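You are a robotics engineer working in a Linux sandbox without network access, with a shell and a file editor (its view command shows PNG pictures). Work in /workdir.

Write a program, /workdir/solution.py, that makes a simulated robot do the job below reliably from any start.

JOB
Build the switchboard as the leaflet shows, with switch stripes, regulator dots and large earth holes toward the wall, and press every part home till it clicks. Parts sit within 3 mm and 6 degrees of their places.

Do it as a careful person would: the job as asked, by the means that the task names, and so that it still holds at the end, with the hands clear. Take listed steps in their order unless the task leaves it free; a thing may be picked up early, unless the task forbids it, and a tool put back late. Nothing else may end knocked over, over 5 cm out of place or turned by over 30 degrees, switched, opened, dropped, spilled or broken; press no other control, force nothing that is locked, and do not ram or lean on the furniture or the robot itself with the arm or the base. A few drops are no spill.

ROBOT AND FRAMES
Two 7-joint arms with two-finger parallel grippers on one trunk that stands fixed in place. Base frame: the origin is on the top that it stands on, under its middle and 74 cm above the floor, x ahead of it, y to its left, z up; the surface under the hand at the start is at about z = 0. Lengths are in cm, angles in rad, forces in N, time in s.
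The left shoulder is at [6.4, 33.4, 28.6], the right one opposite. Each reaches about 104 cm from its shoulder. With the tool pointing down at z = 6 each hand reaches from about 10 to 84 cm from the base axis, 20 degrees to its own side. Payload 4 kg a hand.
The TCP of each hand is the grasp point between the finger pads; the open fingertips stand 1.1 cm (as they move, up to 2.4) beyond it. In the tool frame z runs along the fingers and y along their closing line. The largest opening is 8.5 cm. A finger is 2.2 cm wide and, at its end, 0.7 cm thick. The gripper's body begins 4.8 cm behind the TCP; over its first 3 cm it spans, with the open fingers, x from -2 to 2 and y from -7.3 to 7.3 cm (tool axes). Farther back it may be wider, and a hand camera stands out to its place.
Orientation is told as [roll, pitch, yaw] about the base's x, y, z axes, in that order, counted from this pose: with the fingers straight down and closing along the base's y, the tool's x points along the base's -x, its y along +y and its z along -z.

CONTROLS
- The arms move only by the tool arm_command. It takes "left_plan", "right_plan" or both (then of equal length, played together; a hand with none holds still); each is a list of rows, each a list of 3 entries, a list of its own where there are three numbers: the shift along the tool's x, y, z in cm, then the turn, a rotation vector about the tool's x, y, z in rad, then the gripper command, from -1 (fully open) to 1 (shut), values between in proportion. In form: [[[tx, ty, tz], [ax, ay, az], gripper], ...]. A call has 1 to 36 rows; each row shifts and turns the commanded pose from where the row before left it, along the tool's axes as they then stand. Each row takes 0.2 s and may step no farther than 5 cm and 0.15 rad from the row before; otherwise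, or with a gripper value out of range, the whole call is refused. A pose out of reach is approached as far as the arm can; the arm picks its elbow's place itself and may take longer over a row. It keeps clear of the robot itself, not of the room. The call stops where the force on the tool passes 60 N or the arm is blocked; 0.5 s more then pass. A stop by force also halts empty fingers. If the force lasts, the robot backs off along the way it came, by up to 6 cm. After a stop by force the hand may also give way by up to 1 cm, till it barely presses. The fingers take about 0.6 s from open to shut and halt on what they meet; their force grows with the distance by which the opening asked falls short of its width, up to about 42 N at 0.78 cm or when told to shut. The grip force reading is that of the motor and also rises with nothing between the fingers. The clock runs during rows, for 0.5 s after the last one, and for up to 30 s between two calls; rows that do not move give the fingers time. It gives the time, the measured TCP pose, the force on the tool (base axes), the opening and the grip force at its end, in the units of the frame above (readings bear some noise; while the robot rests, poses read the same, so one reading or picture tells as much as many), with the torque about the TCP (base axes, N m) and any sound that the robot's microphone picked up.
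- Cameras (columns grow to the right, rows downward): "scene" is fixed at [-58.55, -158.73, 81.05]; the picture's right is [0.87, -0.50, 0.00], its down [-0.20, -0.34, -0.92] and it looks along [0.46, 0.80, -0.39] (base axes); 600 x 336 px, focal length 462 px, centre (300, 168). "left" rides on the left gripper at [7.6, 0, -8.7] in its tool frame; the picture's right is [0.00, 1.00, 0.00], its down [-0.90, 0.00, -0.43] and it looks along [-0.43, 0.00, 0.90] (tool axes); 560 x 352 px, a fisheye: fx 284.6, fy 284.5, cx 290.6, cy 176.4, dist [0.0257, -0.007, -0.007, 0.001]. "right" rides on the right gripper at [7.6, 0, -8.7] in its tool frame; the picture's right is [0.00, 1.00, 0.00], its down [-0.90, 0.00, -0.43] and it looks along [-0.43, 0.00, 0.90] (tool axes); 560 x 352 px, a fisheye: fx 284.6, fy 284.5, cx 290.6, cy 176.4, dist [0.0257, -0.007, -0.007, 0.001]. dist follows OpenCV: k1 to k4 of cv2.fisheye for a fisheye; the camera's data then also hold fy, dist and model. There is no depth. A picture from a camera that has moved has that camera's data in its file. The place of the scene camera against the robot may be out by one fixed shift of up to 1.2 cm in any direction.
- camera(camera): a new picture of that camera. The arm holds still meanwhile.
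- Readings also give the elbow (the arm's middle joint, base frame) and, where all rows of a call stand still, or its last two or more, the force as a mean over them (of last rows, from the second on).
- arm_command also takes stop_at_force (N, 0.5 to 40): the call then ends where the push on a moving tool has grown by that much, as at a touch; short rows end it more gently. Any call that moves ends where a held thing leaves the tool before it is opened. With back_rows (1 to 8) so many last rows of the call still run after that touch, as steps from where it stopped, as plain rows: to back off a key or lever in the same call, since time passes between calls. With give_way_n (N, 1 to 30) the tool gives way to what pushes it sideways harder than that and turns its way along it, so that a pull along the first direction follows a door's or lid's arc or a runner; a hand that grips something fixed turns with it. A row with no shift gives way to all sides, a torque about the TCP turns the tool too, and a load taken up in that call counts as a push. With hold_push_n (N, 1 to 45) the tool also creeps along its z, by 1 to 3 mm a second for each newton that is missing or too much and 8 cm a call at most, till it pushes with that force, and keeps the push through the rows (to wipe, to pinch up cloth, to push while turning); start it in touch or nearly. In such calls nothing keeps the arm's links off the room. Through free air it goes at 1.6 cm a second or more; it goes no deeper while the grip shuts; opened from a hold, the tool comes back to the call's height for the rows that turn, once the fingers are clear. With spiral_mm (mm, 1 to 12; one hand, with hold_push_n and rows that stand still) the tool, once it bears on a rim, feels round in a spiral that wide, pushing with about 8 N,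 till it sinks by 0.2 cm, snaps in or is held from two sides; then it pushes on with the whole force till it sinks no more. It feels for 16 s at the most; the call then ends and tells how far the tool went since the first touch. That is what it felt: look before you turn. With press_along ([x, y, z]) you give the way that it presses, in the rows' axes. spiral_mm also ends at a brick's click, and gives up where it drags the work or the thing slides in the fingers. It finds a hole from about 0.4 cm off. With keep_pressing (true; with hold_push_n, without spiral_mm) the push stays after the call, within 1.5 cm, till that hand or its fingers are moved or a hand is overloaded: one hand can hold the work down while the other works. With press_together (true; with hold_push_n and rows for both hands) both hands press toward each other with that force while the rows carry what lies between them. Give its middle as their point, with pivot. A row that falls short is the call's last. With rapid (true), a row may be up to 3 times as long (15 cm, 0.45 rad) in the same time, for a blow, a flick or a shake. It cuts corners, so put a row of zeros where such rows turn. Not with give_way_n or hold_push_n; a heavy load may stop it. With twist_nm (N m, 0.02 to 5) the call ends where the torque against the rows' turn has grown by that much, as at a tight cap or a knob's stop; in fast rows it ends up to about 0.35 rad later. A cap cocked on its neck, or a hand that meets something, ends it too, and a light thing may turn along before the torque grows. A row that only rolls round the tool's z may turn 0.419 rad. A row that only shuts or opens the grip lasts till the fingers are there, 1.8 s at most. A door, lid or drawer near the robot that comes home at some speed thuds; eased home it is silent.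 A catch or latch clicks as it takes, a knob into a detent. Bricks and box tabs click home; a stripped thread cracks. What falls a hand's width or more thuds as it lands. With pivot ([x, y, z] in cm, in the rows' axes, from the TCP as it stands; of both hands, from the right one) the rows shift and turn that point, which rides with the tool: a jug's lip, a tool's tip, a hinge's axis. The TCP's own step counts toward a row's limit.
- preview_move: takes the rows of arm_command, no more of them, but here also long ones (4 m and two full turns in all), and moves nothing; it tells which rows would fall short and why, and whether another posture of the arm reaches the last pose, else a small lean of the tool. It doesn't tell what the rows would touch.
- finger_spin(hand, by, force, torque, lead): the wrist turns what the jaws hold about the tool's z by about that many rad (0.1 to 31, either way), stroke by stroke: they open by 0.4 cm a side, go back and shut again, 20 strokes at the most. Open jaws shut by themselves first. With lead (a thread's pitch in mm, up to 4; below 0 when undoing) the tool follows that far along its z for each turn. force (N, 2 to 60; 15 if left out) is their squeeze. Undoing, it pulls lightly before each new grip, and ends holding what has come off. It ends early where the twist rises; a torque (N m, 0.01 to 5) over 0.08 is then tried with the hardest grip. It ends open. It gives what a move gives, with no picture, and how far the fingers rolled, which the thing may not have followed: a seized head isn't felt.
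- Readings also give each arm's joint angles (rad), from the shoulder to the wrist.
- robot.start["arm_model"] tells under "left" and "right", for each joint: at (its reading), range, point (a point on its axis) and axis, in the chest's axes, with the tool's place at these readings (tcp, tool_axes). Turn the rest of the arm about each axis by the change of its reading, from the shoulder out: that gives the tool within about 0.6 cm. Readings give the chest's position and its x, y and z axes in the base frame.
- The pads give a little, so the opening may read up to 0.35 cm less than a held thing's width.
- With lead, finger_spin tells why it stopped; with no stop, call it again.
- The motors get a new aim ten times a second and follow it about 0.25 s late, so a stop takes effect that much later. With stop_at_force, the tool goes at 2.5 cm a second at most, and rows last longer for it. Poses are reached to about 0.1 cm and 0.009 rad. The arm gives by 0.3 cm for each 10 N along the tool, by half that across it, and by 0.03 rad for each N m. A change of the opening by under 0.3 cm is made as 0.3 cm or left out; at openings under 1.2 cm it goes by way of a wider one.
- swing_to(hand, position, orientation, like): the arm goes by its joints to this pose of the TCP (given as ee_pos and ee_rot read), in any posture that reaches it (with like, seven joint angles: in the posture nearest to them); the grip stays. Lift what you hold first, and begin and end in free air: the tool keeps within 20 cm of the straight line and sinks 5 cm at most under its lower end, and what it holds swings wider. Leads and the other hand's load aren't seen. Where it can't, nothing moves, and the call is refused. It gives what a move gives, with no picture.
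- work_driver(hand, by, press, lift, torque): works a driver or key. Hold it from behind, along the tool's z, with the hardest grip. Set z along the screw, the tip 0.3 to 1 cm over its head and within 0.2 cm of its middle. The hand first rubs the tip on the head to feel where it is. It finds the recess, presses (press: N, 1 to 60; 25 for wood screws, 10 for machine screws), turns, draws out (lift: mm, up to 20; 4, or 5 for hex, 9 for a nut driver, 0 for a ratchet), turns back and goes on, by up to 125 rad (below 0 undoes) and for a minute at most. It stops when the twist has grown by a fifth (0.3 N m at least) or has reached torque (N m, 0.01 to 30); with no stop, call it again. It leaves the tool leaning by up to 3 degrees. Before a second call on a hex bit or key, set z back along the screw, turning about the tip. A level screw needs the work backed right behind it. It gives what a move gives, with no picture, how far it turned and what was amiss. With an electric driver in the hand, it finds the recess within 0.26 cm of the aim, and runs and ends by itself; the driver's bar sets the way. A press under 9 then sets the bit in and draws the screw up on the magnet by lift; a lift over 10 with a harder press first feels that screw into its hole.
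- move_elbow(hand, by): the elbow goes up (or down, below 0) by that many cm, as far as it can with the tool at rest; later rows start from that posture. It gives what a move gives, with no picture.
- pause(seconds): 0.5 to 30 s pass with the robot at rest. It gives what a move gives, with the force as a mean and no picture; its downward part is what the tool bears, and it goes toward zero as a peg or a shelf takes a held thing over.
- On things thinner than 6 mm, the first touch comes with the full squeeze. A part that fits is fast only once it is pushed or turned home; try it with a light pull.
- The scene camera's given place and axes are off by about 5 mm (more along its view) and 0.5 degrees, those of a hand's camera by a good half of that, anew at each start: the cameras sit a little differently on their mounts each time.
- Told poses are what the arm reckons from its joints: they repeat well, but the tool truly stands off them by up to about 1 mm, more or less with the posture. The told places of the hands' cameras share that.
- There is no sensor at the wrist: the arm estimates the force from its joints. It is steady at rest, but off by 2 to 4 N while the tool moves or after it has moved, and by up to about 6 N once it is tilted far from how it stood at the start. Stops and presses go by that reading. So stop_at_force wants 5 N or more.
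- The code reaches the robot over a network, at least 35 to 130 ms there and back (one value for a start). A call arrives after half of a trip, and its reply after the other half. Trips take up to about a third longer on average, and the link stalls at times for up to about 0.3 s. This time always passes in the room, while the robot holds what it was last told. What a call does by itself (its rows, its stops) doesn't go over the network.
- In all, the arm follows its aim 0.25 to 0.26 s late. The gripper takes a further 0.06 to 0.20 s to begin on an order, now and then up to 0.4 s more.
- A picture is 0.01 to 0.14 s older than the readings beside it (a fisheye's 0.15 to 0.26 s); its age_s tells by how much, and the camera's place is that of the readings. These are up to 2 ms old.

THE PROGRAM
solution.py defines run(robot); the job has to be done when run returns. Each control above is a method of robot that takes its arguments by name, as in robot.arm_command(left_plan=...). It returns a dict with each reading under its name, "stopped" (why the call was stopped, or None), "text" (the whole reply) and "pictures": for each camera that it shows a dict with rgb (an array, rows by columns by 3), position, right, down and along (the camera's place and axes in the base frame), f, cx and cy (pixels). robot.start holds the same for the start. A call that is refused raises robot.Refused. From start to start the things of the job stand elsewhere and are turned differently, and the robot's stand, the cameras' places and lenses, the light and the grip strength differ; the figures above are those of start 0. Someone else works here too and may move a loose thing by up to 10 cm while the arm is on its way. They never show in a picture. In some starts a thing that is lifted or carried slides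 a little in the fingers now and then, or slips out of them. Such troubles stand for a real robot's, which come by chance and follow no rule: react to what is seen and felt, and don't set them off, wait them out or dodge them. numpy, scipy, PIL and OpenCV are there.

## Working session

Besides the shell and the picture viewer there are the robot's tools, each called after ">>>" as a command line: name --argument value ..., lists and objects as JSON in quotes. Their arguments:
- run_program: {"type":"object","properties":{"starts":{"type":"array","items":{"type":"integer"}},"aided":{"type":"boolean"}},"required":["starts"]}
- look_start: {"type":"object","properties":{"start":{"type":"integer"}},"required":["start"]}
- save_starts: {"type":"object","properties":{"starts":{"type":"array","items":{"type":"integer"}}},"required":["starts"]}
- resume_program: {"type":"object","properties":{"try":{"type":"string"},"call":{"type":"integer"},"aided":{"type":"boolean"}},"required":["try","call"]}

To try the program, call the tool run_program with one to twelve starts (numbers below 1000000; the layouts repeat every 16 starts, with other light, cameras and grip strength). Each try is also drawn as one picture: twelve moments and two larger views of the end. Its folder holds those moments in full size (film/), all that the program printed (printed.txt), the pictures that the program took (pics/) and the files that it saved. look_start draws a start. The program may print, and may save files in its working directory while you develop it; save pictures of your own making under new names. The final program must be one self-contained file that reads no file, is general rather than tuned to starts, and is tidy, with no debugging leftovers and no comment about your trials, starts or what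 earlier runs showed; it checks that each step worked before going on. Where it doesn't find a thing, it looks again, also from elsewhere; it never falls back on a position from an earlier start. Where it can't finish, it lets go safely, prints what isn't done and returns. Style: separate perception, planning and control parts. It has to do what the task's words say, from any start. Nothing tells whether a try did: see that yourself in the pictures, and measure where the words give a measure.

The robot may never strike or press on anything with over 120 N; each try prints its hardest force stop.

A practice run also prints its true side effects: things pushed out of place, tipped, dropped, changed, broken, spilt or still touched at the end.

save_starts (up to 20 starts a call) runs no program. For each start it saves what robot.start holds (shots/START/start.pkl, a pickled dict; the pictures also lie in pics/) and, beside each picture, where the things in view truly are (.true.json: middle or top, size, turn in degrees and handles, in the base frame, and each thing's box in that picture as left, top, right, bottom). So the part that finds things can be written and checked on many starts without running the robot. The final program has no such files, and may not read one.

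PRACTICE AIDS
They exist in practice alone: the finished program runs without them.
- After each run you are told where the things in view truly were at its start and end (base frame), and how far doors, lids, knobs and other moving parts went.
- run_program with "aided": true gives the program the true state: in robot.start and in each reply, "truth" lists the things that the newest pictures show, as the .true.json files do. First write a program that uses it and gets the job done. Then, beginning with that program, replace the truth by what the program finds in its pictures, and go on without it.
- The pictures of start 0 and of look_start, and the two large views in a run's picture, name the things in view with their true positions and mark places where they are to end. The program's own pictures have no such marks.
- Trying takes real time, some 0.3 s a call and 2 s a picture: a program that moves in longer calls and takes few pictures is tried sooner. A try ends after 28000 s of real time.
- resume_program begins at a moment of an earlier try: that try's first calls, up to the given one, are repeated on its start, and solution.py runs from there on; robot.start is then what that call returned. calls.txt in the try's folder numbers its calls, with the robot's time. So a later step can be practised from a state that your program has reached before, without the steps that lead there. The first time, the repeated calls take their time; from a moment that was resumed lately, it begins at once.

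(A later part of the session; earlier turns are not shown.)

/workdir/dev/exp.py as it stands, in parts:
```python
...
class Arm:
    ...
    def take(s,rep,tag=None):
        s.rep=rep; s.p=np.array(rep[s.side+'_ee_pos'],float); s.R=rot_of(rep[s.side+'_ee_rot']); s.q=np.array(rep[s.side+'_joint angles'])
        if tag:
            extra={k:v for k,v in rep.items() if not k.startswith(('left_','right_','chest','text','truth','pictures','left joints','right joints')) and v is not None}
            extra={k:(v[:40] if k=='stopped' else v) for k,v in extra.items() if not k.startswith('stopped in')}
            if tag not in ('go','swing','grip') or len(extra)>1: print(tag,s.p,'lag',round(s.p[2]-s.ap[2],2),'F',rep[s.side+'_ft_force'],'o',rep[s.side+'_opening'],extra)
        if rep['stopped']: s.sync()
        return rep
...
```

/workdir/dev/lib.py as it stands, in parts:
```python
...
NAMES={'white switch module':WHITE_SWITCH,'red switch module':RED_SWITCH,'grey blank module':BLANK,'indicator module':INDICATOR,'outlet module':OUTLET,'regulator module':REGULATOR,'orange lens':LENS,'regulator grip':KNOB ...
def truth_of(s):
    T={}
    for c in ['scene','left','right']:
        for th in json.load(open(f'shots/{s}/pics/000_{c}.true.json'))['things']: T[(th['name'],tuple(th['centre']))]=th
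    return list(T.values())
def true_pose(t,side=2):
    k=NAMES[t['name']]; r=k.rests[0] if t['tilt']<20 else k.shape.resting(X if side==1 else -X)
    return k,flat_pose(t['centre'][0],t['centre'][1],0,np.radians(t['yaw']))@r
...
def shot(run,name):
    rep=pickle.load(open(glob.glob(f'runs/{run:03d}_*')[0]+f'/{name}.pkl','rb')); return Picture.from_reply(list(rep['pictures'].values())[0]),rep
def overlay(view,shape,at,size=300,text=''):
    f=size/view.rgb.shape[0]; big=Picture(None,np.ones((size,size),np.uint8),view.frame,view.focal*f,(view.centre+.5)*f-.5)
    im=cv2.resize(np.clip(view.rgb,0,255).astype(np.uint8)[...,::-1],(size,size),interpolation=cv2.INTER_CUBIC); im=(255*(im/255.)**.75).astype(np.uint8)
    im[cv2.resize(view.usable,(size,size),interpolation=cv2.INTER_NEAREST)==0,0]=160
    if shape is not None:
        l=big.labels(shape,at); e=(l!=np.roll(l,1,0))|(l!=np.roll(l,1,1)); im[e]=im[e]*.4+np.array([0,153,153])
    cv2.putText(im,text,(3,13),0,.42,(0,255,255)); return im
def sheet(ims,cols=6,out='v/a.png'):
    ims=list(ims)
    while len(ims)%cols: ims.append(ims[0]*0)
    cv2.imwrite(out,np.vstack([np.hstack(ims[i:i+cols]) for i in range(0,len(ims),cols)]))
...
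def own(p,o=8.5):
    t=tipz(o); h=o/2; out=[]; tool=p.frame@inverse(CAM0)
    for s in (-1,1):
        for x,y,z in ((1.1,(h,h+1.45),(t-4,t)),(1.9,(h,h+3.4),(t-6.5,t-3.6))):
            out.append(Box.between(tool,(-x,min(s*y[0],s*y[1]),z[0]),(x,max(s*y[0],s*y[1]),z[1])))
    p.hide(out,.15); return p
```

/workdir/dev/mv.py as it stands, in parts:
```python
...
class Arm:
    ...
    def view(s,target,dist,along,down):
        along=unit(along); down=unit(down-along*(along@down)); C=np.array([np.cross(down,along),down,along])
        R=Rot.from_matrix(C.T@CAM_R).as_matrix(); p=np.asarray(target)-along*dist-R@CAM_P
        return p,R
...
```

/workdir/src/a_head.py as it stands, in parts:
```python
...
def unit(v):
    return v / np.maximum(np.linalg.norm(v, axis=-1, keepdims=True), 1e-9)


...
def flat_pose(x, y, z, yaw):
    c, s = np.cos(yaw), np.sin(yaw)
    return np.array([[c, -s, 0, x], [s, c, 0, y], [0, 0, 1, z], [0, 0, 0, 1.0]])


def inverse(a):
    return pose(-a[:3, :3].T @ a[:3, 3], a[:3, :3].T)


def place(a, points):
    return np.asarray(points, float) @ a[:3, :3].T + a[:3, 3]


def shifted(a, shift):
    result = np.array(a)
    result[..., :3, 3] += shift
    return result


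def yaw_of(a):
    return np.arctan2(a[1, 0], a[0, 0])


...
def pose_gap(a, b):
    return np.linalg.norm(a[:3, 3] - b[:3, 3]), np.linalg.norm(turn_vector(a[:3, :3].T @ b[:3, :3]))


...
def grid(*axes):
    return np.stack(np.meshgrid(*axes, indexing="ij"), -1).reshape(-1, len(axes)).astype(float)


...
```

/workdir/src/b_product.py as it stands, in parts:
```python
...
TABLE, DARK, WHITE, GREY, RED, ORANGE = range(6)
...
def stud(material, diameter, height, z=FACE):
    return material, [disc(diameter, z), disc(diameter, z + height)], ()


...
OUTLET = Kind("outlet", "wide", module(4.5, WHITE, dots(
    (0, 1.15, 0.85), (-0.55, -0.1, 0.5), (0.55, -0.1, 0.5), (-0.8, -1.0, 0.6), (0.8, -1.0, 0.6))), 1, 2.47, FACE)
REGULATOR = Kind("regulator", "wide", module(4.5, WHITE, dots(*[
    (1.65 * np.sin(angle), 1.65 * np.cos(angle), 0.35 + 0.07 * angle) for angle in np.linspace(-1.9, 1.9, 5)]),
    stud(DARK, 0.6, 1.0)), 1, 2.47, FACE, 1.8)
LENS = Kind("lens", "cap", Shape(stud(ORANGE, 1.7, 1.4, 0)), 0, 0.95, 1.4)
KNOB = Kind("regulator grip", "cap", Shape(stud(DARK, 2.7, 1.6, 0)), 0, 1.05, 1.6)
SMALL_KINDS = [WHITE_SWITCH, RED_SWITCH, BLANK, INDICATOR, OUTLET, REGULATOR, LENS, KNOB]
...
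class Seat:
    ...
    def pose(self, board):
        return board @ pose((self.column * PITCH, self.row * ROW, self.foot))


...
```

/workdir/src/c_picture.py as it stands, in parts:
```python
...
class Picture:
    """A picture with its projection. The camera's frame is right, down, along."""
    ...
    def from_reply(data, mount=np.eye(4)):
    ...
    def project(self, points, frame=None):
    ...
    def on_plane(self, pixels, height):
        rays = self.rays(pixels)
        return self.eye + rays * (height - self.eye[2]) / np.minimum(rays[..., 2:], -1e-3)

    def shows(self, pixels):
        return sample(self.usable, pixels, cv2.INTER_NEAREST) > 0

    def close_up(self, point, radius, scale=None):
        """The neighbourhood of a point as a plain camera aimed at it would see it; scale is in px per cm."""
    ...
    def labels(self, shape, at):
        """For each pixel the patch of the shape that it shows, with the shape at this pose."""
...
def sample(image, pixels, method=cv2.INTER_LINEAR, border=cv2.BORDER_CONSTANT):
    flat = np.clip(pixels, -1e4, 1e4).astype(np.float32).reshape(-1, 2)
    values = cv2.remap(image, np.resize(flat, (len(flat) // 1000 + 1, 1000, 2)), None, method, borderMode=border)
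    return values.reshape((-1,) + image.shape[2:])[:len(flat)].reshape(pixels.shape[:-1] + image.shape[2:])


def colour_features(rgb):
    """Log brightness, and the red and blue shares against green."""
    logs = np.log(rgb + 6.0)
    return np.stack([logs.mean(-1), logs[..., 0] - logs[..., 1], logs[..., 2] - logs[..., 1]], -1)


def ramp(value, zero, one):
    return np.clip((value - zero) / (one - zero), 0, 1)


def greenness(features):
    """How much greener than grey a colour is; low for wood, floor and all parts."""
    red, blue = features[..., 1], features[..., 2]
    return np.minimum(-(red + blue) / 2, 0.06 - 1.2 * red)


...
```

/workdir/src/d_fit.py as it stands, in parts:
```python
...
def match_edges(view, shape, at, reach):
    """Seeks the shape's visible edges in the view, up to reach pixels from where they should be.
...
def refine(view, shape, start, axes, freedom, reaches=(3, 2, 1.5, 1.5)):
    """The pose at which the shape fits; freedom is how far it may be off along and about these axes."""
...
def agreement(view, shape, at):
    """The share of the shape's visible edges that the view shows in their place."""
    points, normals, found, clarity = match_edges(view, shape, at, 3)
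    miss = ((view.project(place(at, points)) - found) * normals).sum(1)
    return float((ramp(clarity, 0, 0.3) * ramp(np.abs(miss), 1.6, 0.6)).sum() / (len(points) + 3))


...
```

View /workdir/v/a.png

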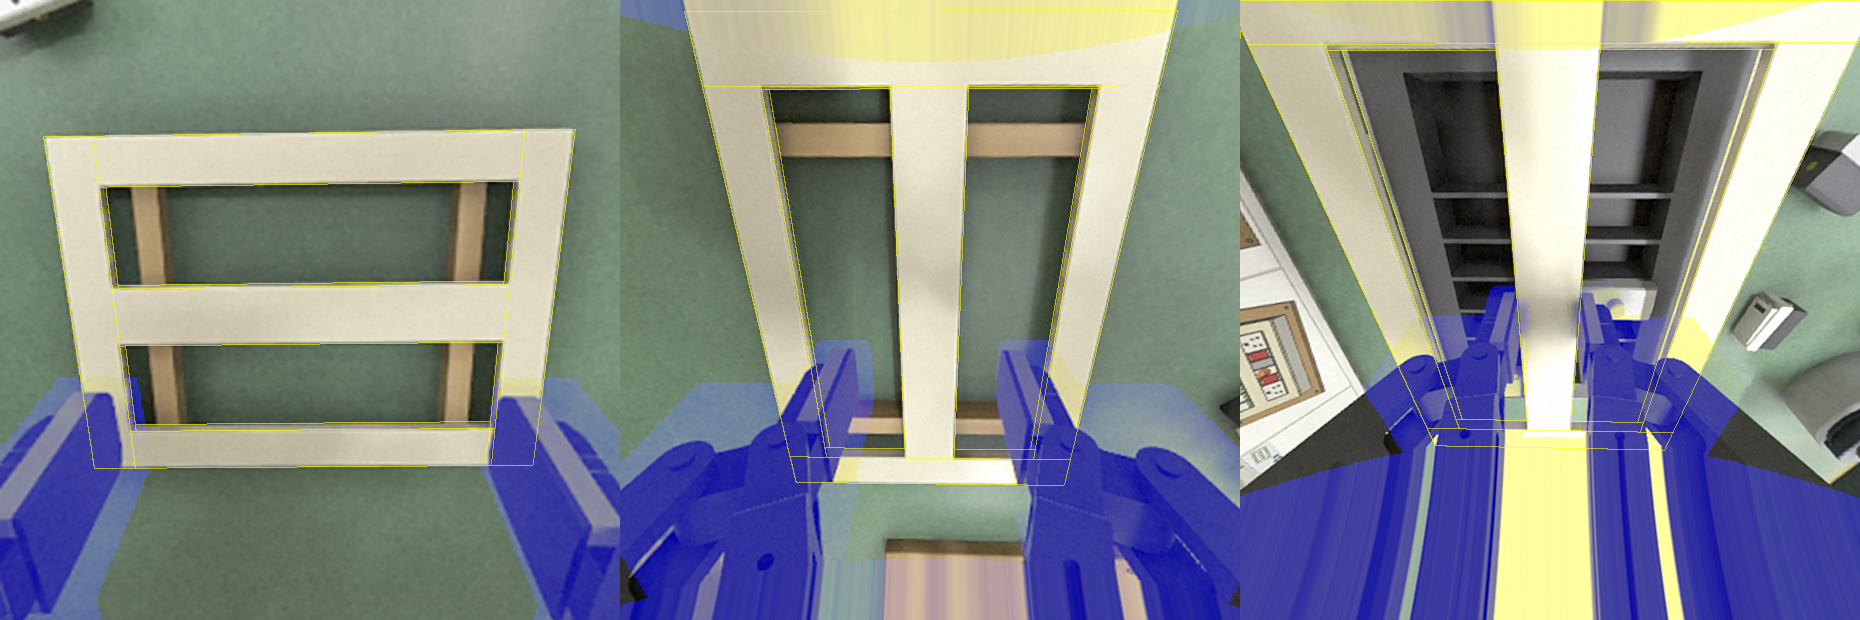

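```bash
cd /workdir; python3 - <<'E'
s=open('/workdir/src/b_product.py').read()
s=s.replace("(0, 1.15, 0.85), (-0.55, -0.1, 0.5), (0.55, -0.1, 0.5), (-0.8, -1.0, 0.6), (0.8, -1.0, 0.6)","(0, 1.2, 0.84), (-0.85, -0.15, 0.54), (0.85, -0.15, 0.54), (-0.96, -1.2, 0.6), (0.96, -1.2, 0.6)")
s=s.replace("(1.65 * np.sin(angle), 1.65 * np.cos(angle), 0.35 + 0.07 * angle) for angle in np.linspace(-1.9, 1.9, 5)","(1.8 * np.sin(angle), 1.8 * np.cos(angle), 0.37 + 0.08 * angle) for angle in np.linspace(-1.75, 1.75, 5)")
s=s.replace("stud(ORANGE, 1.7, 1.4, 0)","stud(ORANGE, 1.63, 1.4, 0)").replace("stud(DARK, 2.7, 1.6, 0)","stud(DARK, 2.66, 1.6, 0)")
open('/workdir/src/b_product.py','w').write(s)
E
cat > dev/stats.py <<'E'
exec(open('/workdir/dev/lib.py').read())
def table_ref(p):
    f=colour_features(cv2.GaussianBlur(p.rgb,(0,0),.5)); g=greenness(f); w=(ramp(g,.07,.13)*p.usable).astype(np.float32)
    small=cv2.resize(np.dstack([f*w[...,None],w]).astype(np.float32),None,fx=.25,fy=.25,interpolation=cv2.INTER_AREA)
    b=cv2.GaussianBlur(small,(0,0),5)+.01*cv2.GaussianBlur(small,(0,0),25)+1e-9; return cv2.resize(b[...,:3]/b[...,3:],p.rgb.shape[1::-1])
rows=[]; ims=[]; sides=[]
def collect(p,T,tag,dmax):
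    ref=table_ref(p)
    for t in T:
        if t['name'] not in NAMES: continue
        c=np.array(t['centre']); uv=p.project(c); d=np.linalg.norm(c-p.eye)
        if d>dmax or not p.shows(p.project(c+grid([-3,3],[-3,3],[0]))).all(): continue
        v=p.close_up(c,3.8); best=None
        for side in (1,2):
          k,at=true_pose(t,side)
          for sh in grid([-.4,.4],[-.4,.4],[0]):
            a=refine(v,k.shape,shifted(at,sh),np.eye(3),[.5,.5,.1,0,0,.03],(4,3,2,1.5)); ag=agreement(v,k.shape,a)
            if best is None or ag>best[0]: best=(ag,a,side)
        ag,a,side=best
        if t['tilt']>20: sides.append(side)
        if ag<.55: continue
        l=v.labels(k.shape,a); inner=cv2.erode(l,np.ones((3,3)))==cv2.dilate(l,np.ones((3,3))); r=sample(ref,uv[None])[0]; f=colour_features(v.rgb)
        up=np.zeros(len(k.shape.materials)); np.add.at(up,k.shape.patches,k.shape.normals@a[2,:3]); up/=np.maximum(np.bincount(k.shape.patches,minlength=len(up)),1)
        ring=cv2.dilate((l>0).astype(np.uint8),np.ones((13,13)))>0; m=inner&ring&(v.usable>0)
        rows.append(np.column_stack([np.full(m.sum(),tag),k.shape.materials[l[m]],up[l[m]],f[m],np.tile(r,(m.sum(),1))]))
        if np.random.rand()<.2: ims.append(overlay(v,k.shape,a,200,f'{tag} {d:.0f} {ag:.2f}'))
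np.random.seed(0)
for s in range(16):
    d=pickle.load(open(f'shots/{s}/start.pkl','rb'))
    for c in ('left','right'): collect(own(Picture.from_reply(d['pictures'][c])),truth_of(s),s,55)
for run,n in [(3,'part0'),(3,'part1'),(3,'part2'),(3,'part3'),(3,'rp1'),(3,'rp2'),(6,'wa'),(6,'wb'),(6,'ia'),(6,'ib'),(6,'ii'),(9,'lensf'),(6,'knobf')]: collect(own(shot(run,n)[0]),truth_of(0),16,25)
R=np.vstack(rows); np.save('dev/stats.npy',R); print(np.bincount(sides),len(rows)); sheet(ims[:45],9)
for m,name in enumerate('table dark white grey red orange'.split()):
    for u,sel in (('up',R[:,2]>.6),('side',R[:,2]<=.6)):
        A=R[(R[:,1]==m)&sel]
        if len(A)>20: print(name,u,len(A),'dL',np.percentile(A[:,3]-A[:,6],[5,50,95]),'r',np.percentile(A[:,4],[5,50,95]),'b',np.percentile(A[:,5],[5,50,95]),'dr',np.percentile(A[:,4]-A[:,7],[5,50,95]),'db',np.percentile(A[:,5]-A[:,8],[5,50,95]))
for s in range(17):
    A=R[R[:,0]==s]
    if len(A): print(s,'table',np.median(A[:,6:],0),*[(np.median(A[(A[:,1]==m)&(A[:,2]>.6),3:6]-A[(A[:,1]==m)&(A[:,2]>.6),6:]*[1,0,0],0) if ((A[:,1]==m)&(A[:,2]>.6)).any() else None) for m in (1,2,3)])
E
python3 dev/stats.py
```

```text
[ 0  1 80] 125
table side 136354 dL [-0.4  -0.04  0.23] r [-0.22 -0.14 -0.04] b [-0.36 -0.26 -0.16] dr [-0.04  0.    0.06] db [-0.04  0.    0.05]
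dark up 38453 dL [-0.45 -0.22  0.22] r [-0.03  0.02  0.09] b [-0.18 -0.06  0.02] dr [0.12 0.18 0.23] db [0.11 0.19 0.24]
dark side 10536 dL [-1.49 -0.91 -0.47] r [-0.15 -0.05  0.1 ] b [-0.47 -0.22 -0.04] dr [0.01 0.11 0.21] db [-0.18  0.03  0.18]
white up 66475 dL [0.67 0.87 1.05] r [-0.02  0.03  0.09] b [-0.16 -0.11 -0.01] dr [0.11 0.17 0.2 ] db [0.13 0.16 0.2 ]
white side 12967 dL [-0.1   0.28  0.68] r [-0.06 -0.04  0.06] b [-0.23 -0.09 -0.06] dr [0.07 0.13 0.19] db [0.04 0.13 0.17]
grey up 1900 dL [0.4  0.58 0.87] r [-0.03  0.02  0.08] b [-0.18 -0.11 -0.02] dr [0.14 0.16 0.19] db [0.15 0.17 0.2 ]
grey side 921 dL [-0.31  0.07  0.34] r [-0.11 -0.    0.05] b [-0.23 -0.18 -0.11] dr [0.06 0.13 0.17] db [-0.    0.14  0.21]
red up 198 dL [-0.1   0.2   0.56] r [0.29 0.45 0.81] b [-0.28 -0.16 -0.08] dr [0.4  0.59 1.  ] db [0.03 0.12 0.17]
red side 1291 dL [-1.24 -0.78 -0.24] r [0.48 1.14 1.51] b [-0.62 -0.39 -0.21] dr [0.62 1.29 1.66] db [-0.3  -0.11  0.07]
orange up 1053 dL [-0.08  0.11  0.5 ] r [0.32 0.56 0.71] b [-1.3  -0.92 -0.35] dr [0.47 0.73 0.85] db [-1.02 -0.65 -0.13]
orange side 281 dL [-0.88 -0.59 -0.27] r [0.27 0.55 0.72] b [-1.57 -0.9  -0.5 ] dr [0.43 0.71 0.89] db [-1.31 -0.65 -0.25]
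0 table [ 4.81 -0.18 -0.18] [-0.29 -0.01  0.  ] [ 0.73 -0.01 -0.04] None
1 table [ 4.47 -0.14 -0.32] [-0.16  0.07 -0.25] [ 0.86  0.05 -0.16] None
2 table [ 4.49 -0.11 -0.29] [-0.28  0.08 -0.08] [ 0.85  0.05 -0.13] None
3 table [ 4.83 -0.1  -0.27] [-0.2   0.05 -0.08] [ 0.7   0.   -0.07] [ 0.59 -0.01 -0.07]
4 table [ 4.43 -0.12 -0.32] [-0.23  0.07 -0.14] [ 0.86  0.04 -0.15] [ 0.53  0.06 -0.18]
5 table [ 4.46 -0.15 -0.26] [-0.3   0.04 -0.09] [ 0.81  0.03 -0.11] None
6 table [ 4.3  -0.15 -0.29] [-0.26  0.03 -0.06] [ 0.85  0.03 -0.11] [ 0.57  0.01 -0.1 ]
7 table [ 4.38 -0.12 -0.29] [-0.2   0.08 -0.08] [ 0.87  0.05 -0.13] [ 0.57  0.08 -0.11]
8 table [ 4.34 -0.12 -0.32] [-0.33  0.06 -0.12] [ 0.84  0.06 -0.15] [ 0.49  0.05 -0.16]
9 table [ 4.46 -0.13 -0.25] [-0.19  0.08 -0.04] [ 0.84  0.07 -0.1 ] None
10 table [ 4.63 -0.15 -0.25] [-0.23  0.01 -0.05] [ 0.79  0.   -0.1 ] [ 0.49 -0.   -0.09]
11 table [ 4.25 -0.2  -0.23] [-0.21 -0.01 -0.02] [ 0.91  0.01 -0.07] None
12 table [ 4.35 -0.13 -0.31] [-0.33  0.04 -0.1 ] [ 0.82  0.03 -0.13] None
13 table [ 4.27 -0.13 -0.29] [-0.18  0.05 -0.08] [ 0.86  0.06 -0.13] [ 0.6   0.03 -0.12]
14 table [ 4.52 -0.14 -0.29] [-0.31  0.06 -0.11] [ 0.83  0.03 -0.13] None
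15 table [ 4.48 -0.12 -0.28] [-0.29  0.07 -0.07] [ 0.78  0.05 -0.11] None
16 table [ 4.46 -0.18 -0.19] [-0.07 -0.01  0.01] [ 1.01 -0.01 -0.02] [ 0.86 -0.03 -0.02]
```

View /workdir/v/a.png

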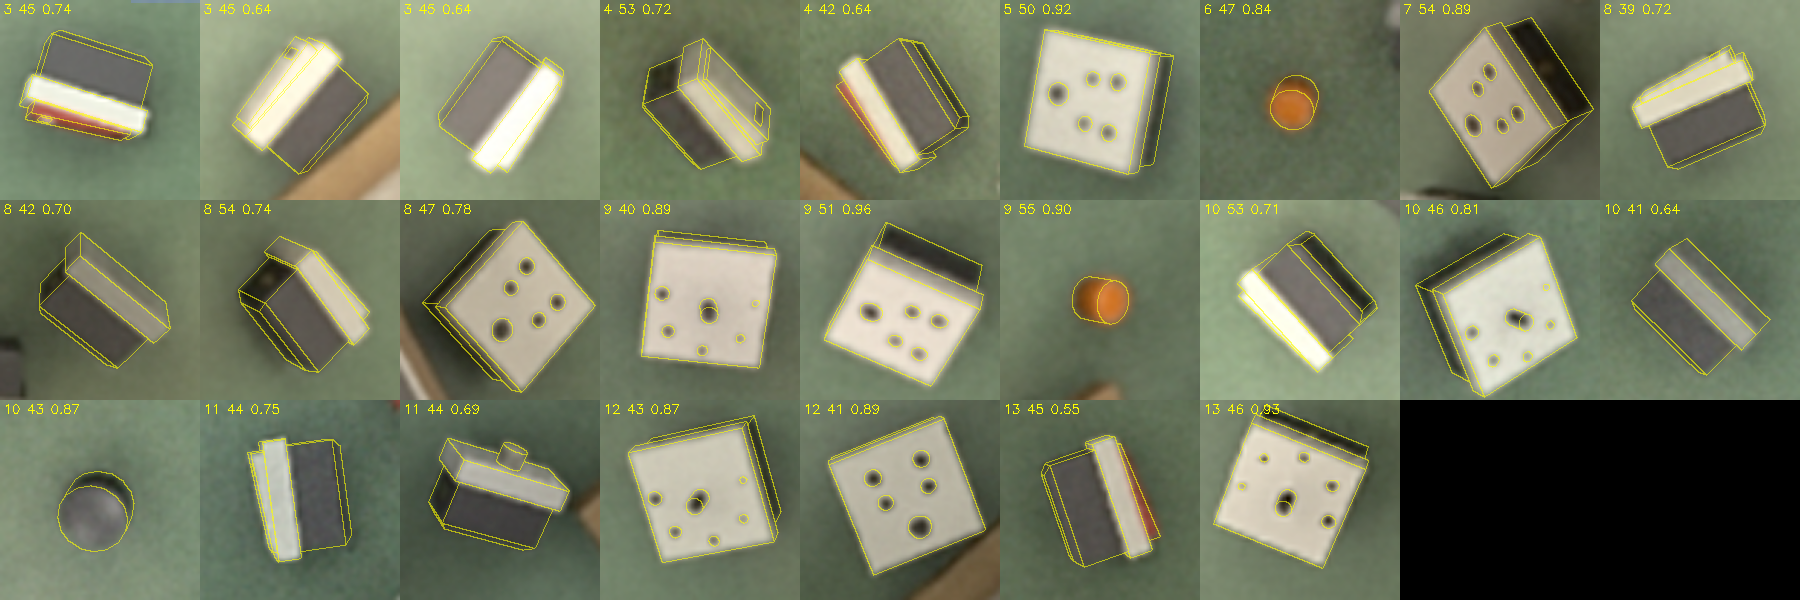

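```bash
cd /workdir; cat > src/e_sight.py <<'E'


# ======================================================================================
# Perception: telling the parts apart
# ======================================================================================

# Colour features less those of the table nearby: means, then spreads.
# Two rows for each material: its upright faces, then those that face up.
LOOKS = np.array([
    [-0.50, 0.00, -0.02, 0.45, 0.055, 0.075], [0.00, 0.00, 0.00, 0.18, 0.035, 0.035],
    [-0.90, 0.11, 0.05, 0.35, 0.060, 0.110], [-0.20, 0.18, 0.19, 0.22, 0.040, 0.045],
    [0.30, 0.13, 0.12, 0.30, 0.045, 0.055], [0.86, 0.17, 0.16, 0.16, 0.040, 0.040],
    [0.00, 0.13, 0.12, 0.28, 0.045, 0.055], [0.56, 0.17, 0.17, 0.16, 0.040, 0.040],
    [-0.55, 0.95, -0.05, 0.40, 0.400, 0.150], [0.00, 0.95, 0.05, 0.35, 0.400, 0.150],
    [-0.50, 0.70, -0.65, 0.35, 0.170, 0.300], [0.20, 0.65, -0.60, 0.28, 0.200, 0.300],
], np.float32)
LEVEL = [0.5, 0.5, 0.08, 0, 0, 0.15]


def table_colours(picture):
    """For each pixel the colour features of the bare table around it."""
    features = colour_features(cv2.GaussianBlur(picture.rgb, (0, 0), 0.7))
    weight = ramp(greenness(features), 0.06, 0.13) * picture.usable
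    sums = np.dstack([features * weight[..., None], weight]).astype(np.float32)
    sums = cv2.resize(sums, None, fx=0.25, fy=0.25, interpolation=cv2.INTER_AREA)
    sums = cv2.GaussianBlur(sums, (0, 0), 5) + 0.01 * cv2.GaussianBlur(sums, (0, 0), 25) + 1e-12
    return cv2.resize(sums[..., :3] / sums[..., 3:], picture.rgb.shape[1::-1])


def gains(picture, table):
    """For each pixel and each row of LOOKS, how much better it explains the pixel than the table does."""
    off = ((colour_features(picture.rgb) - table)[..., None, :] - LOOKS[:, :3]) / LOOKS[:, 3:]
    cost = 3.5 * np.log1p((off * off).sum(-1) / 4) + np.log(LOOKS[:, 3:]).sum(1)
    gain = np.clip(cost[..., :2].min(-1, keepdims=True) - cost, -8, 8) * picture.usable[..., None]
    gain[..., :2] = 0
    return gain.astype(np.float32)


def looks_of(view, shape, at):
    """For each pixel the row of LOOKS that it would show; 0 beside the shape."""
    rows = 2 * shape.materials
    rows[shape.patches] += shape.normals @ at[2, :3] > 0.6
    return rows[view.labels(shape, at)]


@dataclass
class Sighting:
    kind: Kind
    pose: np.ndarray
    distance: float = 0.0                       # from which it was seen
    doubts: dict = field(default_factory=dict)  # how much worse each kind fits
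    face_seen: bool = False


class Neighbourhood:
    """The part of a picture around one thing, for trying shapes on it."""

    def __init__(self, picture, table, point, radius, scale=None):
        self.view = picture.close_up(point, radius, scale)
        self.gain = gains(self.view, sample(table, picture.project(point)[None], border=cv2.BORDER_REPLICATE)[0])
        self.scale = self.view.focal[0] / np.linalg.norm(point - picture.eye)

    def score(self, shape, at):
        rows = looks_of(self.view, shape, at)
        return np.take_along_axis(self.gain, rows[..., None], -1).sum() / self.scale ** 2

    def best_shift(self, shape, at, reach):
        """The score and the pose after the best level shift of up to reach cm."""
        rows = looks_of(self.view, shape, at)
        down, right = np.nonzero(rows)
        steps = np.arange(-int(reach * self.scale), int(reach * self.scale) + 1, 2)
        shifts = grid(steps, steps).astype(int)
        height, width, count = self.gain.shape
        index = ((down * width + right) * count + rows[down, right])[:, None] + shifts @ [count, width * count]
        scores = self.gain.take(index, mode="clip").sum(0)
        centre = place(at, shape.centre)
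        found = self.view.on_plane(self.view.project(centre) + shifts[scores.argmax()], centre[2])
        return scores.max() / self.scale ** 2, shifted(at, found - centre)

    def confirms(self, shape, at):
        """Whether the shape is in view at this pose, with its colours and edges, and stands free."""
        inside = self.view.labels(shape, at) > 0
        if not inside.any() or self.view.usable[inside].mean() < 0.8:
            return False
        gap, band = (cv2.dilate(inside.astype(np.uint8), np.ones((2 * int(width * self.scale) + 1,) * 2)) > 0
                     for width in (0.3, 0.8))
        crowded = (self.gain.max(-1)[band & ~gap] > 2.5).mean()
        mean_gain = self.score(shape, at) * self.scale ** 2 / inside.sum()
        return crowded < 0.3 and mean_gain > 1.8 and agreement(self.view, shape, at) > 0.42


def settled(kind, rough, floor):
    """The resting pose of this kind that is nearest to a rough pose, or None."""
    rest = max(kind.rests, key=lambda candidate: candidate[2, :3] @ rough[2, :3])
    if rest[2, :3] @ rough[2, :3] < 0.94:
        return None
    at = flat_pose(0, 0, floor, yaw_of(rough @ inverse(rest))) @ rest
    return shifted(at, (place(rough, Z * 1.5) - place(at, Z * 1.5)) * [1, 1, 0])


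def rough_poses(near, point, kinds, floor):
    """The best few guesses at what lies at this point, as (score, kind, pose)."""
    guesses = []
    for kind in kinds:
        for rest in kind.rests:
            lying = abs(rest[2, 2]) < 0.5
            if lying and min(rest[2, :2]) > -0.5:
                continue
            period = 2 * np.pi if lying else {"narrow": np.pi, "wide": np.pi / 2, "cap": 0.1}[kind.family]
            tries = [near.best_shift(kind.shape, flat_pose(*point[:2], floor, yaw) @ rest, 2.0)
                     for yaw in np.arange(0, period - 0.01, np.pi / 12)]
            score, at = max(tries, key=lambda attempt: attempt[0])
            guesses.append((score, kind, at))
    guesses.sort(key=lambda guess: -guess[0])
    return [guess for guess in guesses[:3] if guess[0] > 0.75 * guesses[0][0]]


def identify(picture, table, guesses, floor):
    """Tries each kind and each way round on rough (kind, pose) guesses; gives the best as a sighting, or None."""
    point = place(guesses[0][1], guesses[0][0].shape.centre)
    wide, near = Neighbourhood(picture, table, point, 4.6, 8), Neighbourhood(picture, table, point, 4.6)
    fits = []
    for guessed, rough in guesses:
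        rough = refine(wide.view, guessed.shape, rough, np.eye(3), LEVEL, (4, 3, 2))
        for kind in [other for other in SMALL_KINDS if other.family == guessed.family]:
            if kind.family == "cap" and kind is not guessed:
                continue
            for quarters in range(0, 4, {"narrow": 2, "wide": 1, "cap": 4}[kind.family]):
                at = settled(kind, rough @ flat_pose(0, 0, 0, quarters * np.pi / 2), floor)
                if at is not None:
                    at = refine(near.view, kind.shape, at, np.eye(3), LEVEL, (3, 2, 1.5))
                    fits.append((near.score(kind.shape, at) + EDGE_WEIGHT * edge_support(near.view, kind.shape, at), kind, at))
    best, kind, at = max(fits, key=lambda fit: fit[0])
    if not near.confirms(kind.shape, at):
        return None
    doubts = {other: best - score for score, other, _ in sorted(fits, key=lambda fit: fit[0])}
    distance = float(np.linalg.norm(picture.eye - point))
    return Sighting(kind, at, distance, doubts, bool(unit(picture.eye - point) @ at[:3, 2] > 0.45 and distance < 27))


def recognise(picture, table, point, floor=0.0):
    near = Neighbourhood(picture, table, point, 6.0, 5)
    guesses = rough_poses(near, point, [WHITE_SWITCH, OUTLET, LENS, KNOB], floor)
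    return identify(picture, table, [guess[1:] for guess in guesses], floor) if guesses else None


def edge_support(view, shape, at):
    points, normals, found, clarity = match_edges(view, shape, at, 2)
    miss = ((view.project(place(at, points)) - found) * normals).sum(1)
    return float((ramp(clarity, 0, 0.5) * ramp(np.abs(miss), 1.4, 0.3) - 0.45).sum())

EDGE_WEIGHT = 0.2
E
cat > dev/t4.py <<'E'
exec(open('/workdir/dev/lib.py').read())
np.random.seed(0); ims=[]; bad=[]; n=0; tt=0; res=[]
if len(sys.argv)>1: EDGE_WEIGHT=float(sys.argv[1])
def test(p,T,tag,dmax):
    global tt
    table=table_colours(p)
    for t in T:
        if t['name'] not in NAMES: continue
        c=np.array(t['centre']); d=np.linalg.norm(c-p.eye)
        if d>dmax or not p.shows(p.project(c+grid([-3,3],[-3,3],[0]))).all(): continue
        k,at=true_pose(t); t0=time.time(); s=recognise(p,table,c+np.r_[np.random.randn(2)*.5,0]); tt+=time.time()-t0
        if s is None: r='none'
        else:
            dp=np.linalg.norm(place(s.pose,[0,0,1.5])-place(at,[0,0,1.5])); errs=[pose_gap(s.pose@flat_pose(0,0,0,q*np.pi/2),at)[1] for q in range(4)]
            if k.symmetry==0: errs=[np.arccos(min(1,abs(s.pose[2,2])))]*4
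            r='family' if s.kind.family!=k.family else 'pose' if dp>.9 or min(errs)>.15 else 'kind' if s.kind is not k else 'dir' if k.symmetry==1 and errs[0]>.15 else 'ok'
        res.append((r,d))
        if r!='ok': bad.append(overlay(p.close_up(c,4.),s and s.kind.shape,s and s.pose,200,f'{tag} {d:.0f} {r} {k.name[:5]}>{s and s.kind.name[:5]} {s and s.doubts.get(k,-1):.1f}' if s else f'{tag} {d:.0f} none {k.name}'))
for s in range(16):
    d=pickle.load(open(f'shots/{s}/start.pkl','rb'))
    for c in ('left','right'): test(own(Picture.from_reply(d['pictures'][c])),truth_of(s),s,55)
for run,n in [(3,'part0'),(3,'part1'),(3,'part2'),(3,'part3'),(3,'rp1'),(3,'rp2'),(3,'board0'),(3,'board1'),(6,'wa'),(6,'wb'),(6,'ia'),(6,'ib'),(6,'ii'),(9,'lensf'),(6,'knobf')]+[(4,f'calL{i}') for i in range(7)]: test(own(shot(run,n)[0],6.3 if run==6 else 8.5),truth_of(0),n,35)
from collections import Counter
print(Counter(r for r,d in res if d>35),Counter(r for r,d in res if d<=35),tt/len(res)); sheet(bad[:54],9)
E
python3 dev/t4.py 0 & python3 dev/t4.py 0.5; wait; python3 dev/t4.py 0.2
```

```text
Counter({'ok': 106, 'none': 3, 'pose': 2, 'dir': 1}) Counter({'ok': 27, 'none': 4, 'kind': 1, 'pose': 1}) 0.11830455023666908
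Counter({'ok': 103, 'none': 3, 'pose': 3, 'kind': 2, 'dir': 1}) Counter({'ok': 24, 'pose': 4, 'none': 4, 'kind': 1}) 0.11843176545767949
Counter({'ok': 104, 'none': 3, 'pose': 3, 'kind': 1, 'dir': 1}) Counter({'ok': 25, 'none': 4, 'pose': 3, 'kind': 1}) 0.11286448774666621
```

View /workdir/v/a.png

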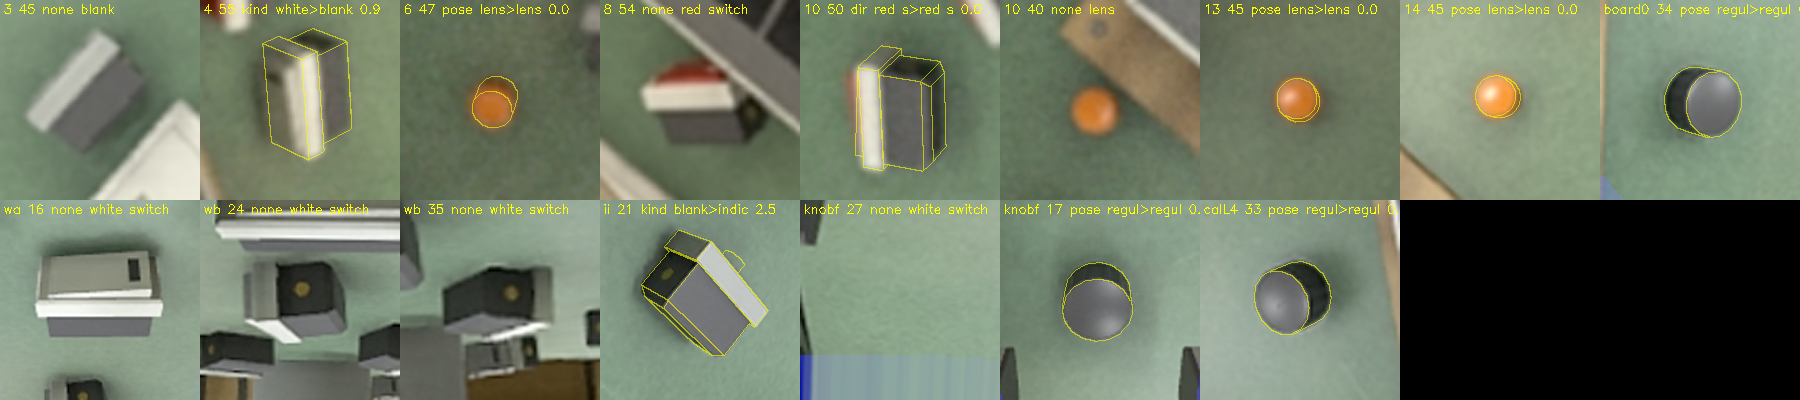

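```bash
cd /workdir; head -c 5000 runs/006_start0/printed.txt; echo ......; tail -c 3500 runs/009_start0/printed.txt; python3 -c "
import pickle
d=pickle.load(open('shots/1/start.pkl','rb')); print([k for k in d]); print({k:v for k,v in d['pictures']['left'].items() if k!='rgb'})"
```

```text
go [45.93 -2.21 36.62] err [ 0.01 -0.02  0.  ] [0. 0. 0.] F [0.0, 0.1, 0.1] o 6.33 0.1 {'t': 1.2}
swing [36.07 19.39 16.77] err [ 0.02 -0.05  0.07] [-0.003  0.002 -0.003] F [0.6, -0.7, -3.1] o 6.33 0.2 {'t': 10.4}
    dq [-0.62 -0.05 -0.1   0.9  -0.26 -0.44 -2.95] dt 9.2 miss [ 0.02  0.    0.03 -0.   -0.01  0.01  0.02] fk [ 0.01  0.01 -0.04]
go [36.06 19.46  7.68] err [ 0.01  0.02 -0.02] [-0.004  0.004 -0.002] F [-0.6, -1.1, -3.5] o 6.33 0.0 {'t': 11.7}
go [36.08 19.45  2.65] err [ 0.03  0.01 -0.05] [-0.003  0.002 -0.002] F [0.5, 0.8, -1.4] o 6.33 0.1 {'t': 13.5}
grip [36.08 19.45  2.68] err [ 0.03  0.01 -0.02] [-0.005  0.001 -0.001] F [0.4, 1.0, -1.0] o 4.48 41.1 {'t': 15.1}
go [36.03 19.48 16.75] err [-0.02  0.04  0.05] [0.001 0.001 0.001] F [-0.4, -0.9, -1.0] o 4.48 41.5 {'t': 16.7}
z [ 1.88304504e-16  8.48048096e-01 -5.29919264e-01] x [1.17665714e-16 5.29919264e-01 8.48048096e-01]
swing [45.   44.54 15.48] err [ 0.    0.02 -0.05] [-0.002 -0.001  0.005] F [-0.1, -1.5, 1.4] o 4.48 42.0 {'t': 25.0}
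    dq [ 0.21  0.22 -0.    0.14  1.32 -0.01 -2.19] dt 8.3 miss [ 0.02  0.    0.03 -0.   -0.01 -0.01  0.01] fk [0.01 0.03 0.01]
go [44.95 44.47  4.5 ] err [-0.05 -0.05 -0.03] [ 0.002 -0.    -0.002] F [1.1, -1.7, -0.3] o 4.48 42.1 {'t': 26.4}
   truth {'name': 'white switch module', 'centre': [44.9, 45.9, 2.7], 'size': [2.2, 4.5, 3.4], 'yaw': -90.0, 'tilt': 1, 'foot_top_z': [1.0, 4.4]}
go [45.01 44.53  3.51] err [0.01 0.01 0.28] [ 0.002 -0.    -0.002] F [1.3, -1.5, 2.9] o 4.48 40.8 {'stopped': "stopped in row 14 (left hand): the force on the tool changed by as much as was asked; the commanded pose now lies on the row's line, as far along as the tool got", 't': 29.8, 'stopped in row 14 (left hand)': "the force on the tool changed by as much as was asked; the commanded pose now lies on the row's line, as far along as the tool got"}
grip [45.01 44.53  3.5 ] err [ 0.    0.   -0.01] [0. 0. 0.] F [1.5, -1.4, 2.6] o 6.29 0.0 {'t': 31.0}
go [44.98 44.57 17.54] err [-0.03  0.04  0.03] [-0.001  0.     0.002] F [-0.2, -1.3, 1.8] o 6.29 0.1 {'t': 32.5}
   truth {'name': 'white switch module', 'centre': [45.0, 46.0, 1.7], 'size': [2.2, 4.5, 3.4], 'yaw': -90.0, 'tilt': 0, 'foot_top_z': [0.0, 3.4]}
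go [44.98 44.57 20.03] err [-0.03  0.04  0.03] [-0.     0.     0.001] F [-1.3, -2.2, 0.6] o 6.29 0.1 {'t': 33.6}
swing [44.92 45.98 17.84] err [-0.08 -0.02 -0.01] [ 0.002 -0.004 -0.002] F [-0.2, -1.5, 1.1] o 6.29 0.0 {'t': 47.2}
    dq [-0.71 -0.23 -0.03 -0.12 -0.97 -0.34  4.47] dt 13.6 miss [-0.03 -0.   -0.05  0.    0.02 -0.01 -0.02] fk [ 0.04  0.05 -0.02]
go [44.96 45.96  8.81] err [-0.04 -0.04 -0.04] [ 0.002 -0.004 -0.002] F [1.5, -0.2, -0.1] o 6.29 0.0 {'t': 48.4}
go [44.96 45.97  3.87] err [-0.04 -0.03  0.02] [ 0.002 -0.004 -0.002] F [-0.8, -1.2, 0.3] o 6.29 0.0 {'t': 50.4}
grip [44.98 45.98  3.9 ] err [-0.02 -0.02  0.05] [ 0.002 -0.004 -0.002] F [-1.4, -1.4, 3.2] o 4.48 41.7 {'t': 52.1}
go [44.99 46.01 17.9 ] err [-0.01  0.01  0.05] [ 0.002 -0.002 -0.002] F [1.8, -0.8, -0.1] o 4.48 41.9 {'t': 53.7}
swing [33.82 -6.93 17.28] err [-0.04  0.02 -0.02] [-0.004  0.002 -0.004] F [1.4, -2.8, -0.7] o 4.48 41.7 {'t': 58.2}
    dq [ 1.3   0.16  0.02 -0.25 -0.01  0.09 -1.27] dt 4.5 miss [-0.01 -0.   -0.01  0.    0.   -0.    0.  ] fk [-0.04  0.03 -0.04]
go [33.88 -6.94  9.23] err [ 0.02  0.01 -0.07] [-0.004  0.002 -0.004] F [-0.7, -0.8, -1.2] o 4.48 42.0 {'t': 59.6}
   truth {'name': 'white switch module', 'centre': [33.9, -6.9, 7.0], 'size': [2.2, 4.5, 3.4], 'yaw': -91.0, 'tilt': 0, 'foot_top_z': [5.3, 8.7]}
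go [33.8  -6.93  8.41] err [-0.06  0.02  1.51] [-0.004  0.004 -0.004] F [-3.0, -1.4, -0.6] o 4.48 41.8 {'stopped': "stopped in row 7 (left hand): the force on the tool changed by as much as was asked; the commanded pose now lies on the row's line, as far along as the tool got", 't': 61.8, 'stopped in row 7 (left hand)': "the force on the tool changed by as much as was asked; the commanded pose now lies on the row's line, as far along as the tool got"}
   truth {'name': 'white switch module', 'centre': [33.8, -6.9, 6.2], 'size': [2.2, 4.5, 3.4], 'yaw': -90.0, 'tilt': 1, 'foot_top_z': [4.5, 7.9]}
grip [33.8  -6.94  8.41] err [ 0.   -0.01  0.  ] [0. 0. 0.] F [-2.7, -1.2, 0.0] o 5.36 0.0 {'t': 62.9}
go [33.87 -6.93 11.45] err [0.07 0.   0.04] [-0.001 -0.002  0.   ] F [1.8, -0.4, -1.8] o 5.36 0.2 {'t': 63.9}
   truth {'name': 'white switch module', 'centre': [33.8, -6.9, 6.2], 'size': [2.2, 4.5, 3.4], 'yaw': -90.0, 'tilt': 1, 'foot_top_z': [4.5, 7.9]}
grip [33.89 -6.97 11.44] err [ 0.09 -0.04  0.03] [ 0.006 -0.006  0.001] F [1.3, -0.6, -1.7] o 0.0 30.7 {'t': 65.2}
go [33.93 -6.98  9.98] err [ 0.07 -0.03  0.23] [ 0.006 -0.008  0.001] F [0.9, -0.3, 1.6] o 0.0 30.5 {'t': 66.1}
go [33.96 -6.93  9.4 ] err [0.1  0.02 2.15] [ 0.006 -0.006  0.001] F [0.4, -0.5, 0.2] o 0.0 29.9 {'stopped': "stopped in row 10 (left hand): the force on the tool changed by as much as was asked; the commanded pose now lies on the row's line, as far along as the tool got"......
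push8 [ 33.8  -22.    10.22] lag -0.13 F [1.2, 1.0, 9.5] o 0.0 {'t': 242.2}
push14 [ 33.81 -22.    10.21] lag -0.01 F [0.2, 2.9, 13.9] o 0.0 {'t': 243.8}
push20 [ 33.81 -22.    10.2 ] lag -0.01 F [-0.8, 5.2, 20.2] o 0.0 {'t': 245.4}
push26 [ 33.81 -22.01  10.19] lag -0.01 F [-1.9, 7.5, 25.8] o 0.0 {'t': 247.0}
push32 [ 33.81 -21.97  10.08] lag -0.11 F [-2.9, 10.1, 31.2] o 0.0 {'t': 248.6, 'heard': 'snap'}
   truth regulator [33.8, -21.9, 6.9] 75.0 0 [6.1, 7.7]
pull [ 33.76 -21.96   7.39] lag -1.51 F [-1.7, -0.8, 9.4] o 4.48 {'t': 255.3}
pull [ 33.76 -21.96   7.39] lag -1.66 F [-0.9, -1.6, 6.4] o 4.48 {'t': 256.3}
pull [ 33.76 -21.96   7.39] lag -1.81 F [-0.7, -2.4, 4.7] o 4.48 {'t': 257.3}
   truth regulator [33.8, -21.9, 6.9] 75.0 0 [6.1, 7.7]
go [ 33.73 -21.88  17.41] lag -1.98 F [1.8, -0.3, 0.1] o 4.48 {'t': 261.4, 'heard': 'pop'}
go [17.2  32.28  9.74] lag 1.93 F [0.9, 1.0, 1.8] o 3.69 {'t': 277.1, 'right hand out of reach, approached as far as the arm can': "row 2 (row 2: the arm would meet the robot's body; short by 2.4 cm and 0.0 rad)"}
at [17.2  32.3   4.67] lag 1.86 F [0.7, 1.4, 2.2] o 3.69 {'t': 279.0}
up [21.25 32.28 14.8 ] lag 1.99 F [2.1, 2.6, 3.1] o 0.0 {'t': 281.5}
   truth orange le [15.7, 32.3, 0.7] 74.0 0 [0.0, 1.4]
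push5 [ 26.47 -13.81   9.55] lag -0.31 F [1.5, 1.7, 1.7] o 0.0 {'t': 289.3}
push8 [ 26.5  -13.78   9.16] lag -0.39 F [0.8, 0.0, 7.4] o 0.0 {'t': 290.9}
   truth orange le [15.7, 32.3, 0.7] 74.0 0 [0.0, 1.4]
   truth orange le [15.7, 32.3, 0.7] 74.0 0 [0.0, 1.4]
push8 [ 26.21 -13.85   9.14] lag -1.21 F [-0.3, -0.6, 9.3] o 0.0 {'t': 297.3}
push14 [ 26.21 -13.85   9.14] lag 0.0 F [-0.8, -0.8, 12.0] o 0.0 {'t': 298.9}
push20 [ 26.21 -13.85   9.14] lag 0.0 F [-1.7, -2.0, 20.2] o 0.0 {'t': 300.5}
push26 [ 26.21 -13.84   9.13] lag -0.01 F [-2.5, -2.8, 25.6] o 0.0 {'t': 302.1}
push32 [ 26.21 -13.84   9.13] lag 0.0 F [-3.2, -3.6, 31.2] o 0.0 {'t': 303.7}
push38 [ 26.21 -13.84   9.12] lag -0.01 F [-4.0, -4.7, 39.3] o 0.0 {'t': 305.3}
push45 [ 26.21 -13.84   9.12] lag 0.0 F [-4.6, -5.3, 44.8] o 0.0 {'t': 306.8}
   truth orange le [15.7, 32.3, 0.7] 74.0 0 [0.0, 1.4]
up [ 36.96 -49.53  17.88] lag 0.04 F [1.7, 1.8, -0.5] o 2.79 {'t': 320.2}
   truth switchboa [30.1, -14.9, 8.6] -90.0 0 [8.2, 9.0]
go [ 30.07 -14.97   8.43] lag 0.94 F [0.2, 0.6, 2.1] o 2.79 {'stopped': 'stopped in row 12 (right hand): the forc', 't': 328.9}
   truth switchboa [30.1, -14.9, 6.5] -90.0 0 [6.2, 6.9]
   truth switchboa [30.0, -15.0, 5.7] -90.0 0 [5.3, 6.0]
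push8 [ 30.03 -15.02   8.55] lag -0.7 F [1.6, 1.4, 1.1] o 0.0 {'t': 334.8}
push14 [ 30.05 -14.96   8.34] lag -0.21 F [0.6, -0.8, 12.8] o 0.0 {'t': 336.3}
push20 [ 30.05 -14.96   8.33] lag -0.01 F [0.0, -0.2, 19.9] o 0.0 {'t': 337.9}
push26 [ 29.99 -14.94   8.25] lag -0.08 F [-1.6, -0.5, 23.1] o 0.0 {'t': 339.5, 'heard': 'snap'}
   truth switchboa [30.0, -15.0, 5.6] -90.0 0 [5.2, 5.9]
   truth switchboa [30.0, -15.0, 5.6] -90.0 0 [5.2, 5.9]
['stopped', 'text', 't', 'left_ee_pos', 'left_ee_rot', 'left_ft_force', 'left_torque', 'left_opening', 'left_finger_force', 'left_joint angles', 'left_elbow', 'right_ee_pos', 'right_ee_rot', 'right_ft_force', 'right_torque', 'right_opening', 'right_finger_force', 'right_joint angles', 'right_elbow', 'chest position', 'chest axes', 'pictures', 'arm_model']
{'position': array([46.44, -4.86, 37.43]), 'right': array([-4.e-04,  1.e+00,  8.e-04]), 'down': array([9.026e-01, 1.000e-04, 4.303e-01]), 'along': array([ 4.303e-01,  9.000e-04, -9.026e-01]), 'f': 284.6, 'cx': 290.6, 'cy': 176.4, 'fy': 284.5, 'dist': array([ 0.0257, -0.007 , -0.007 ,  0.001 ]), 'model': 'fisheye', 'age_s': 0.216}
```

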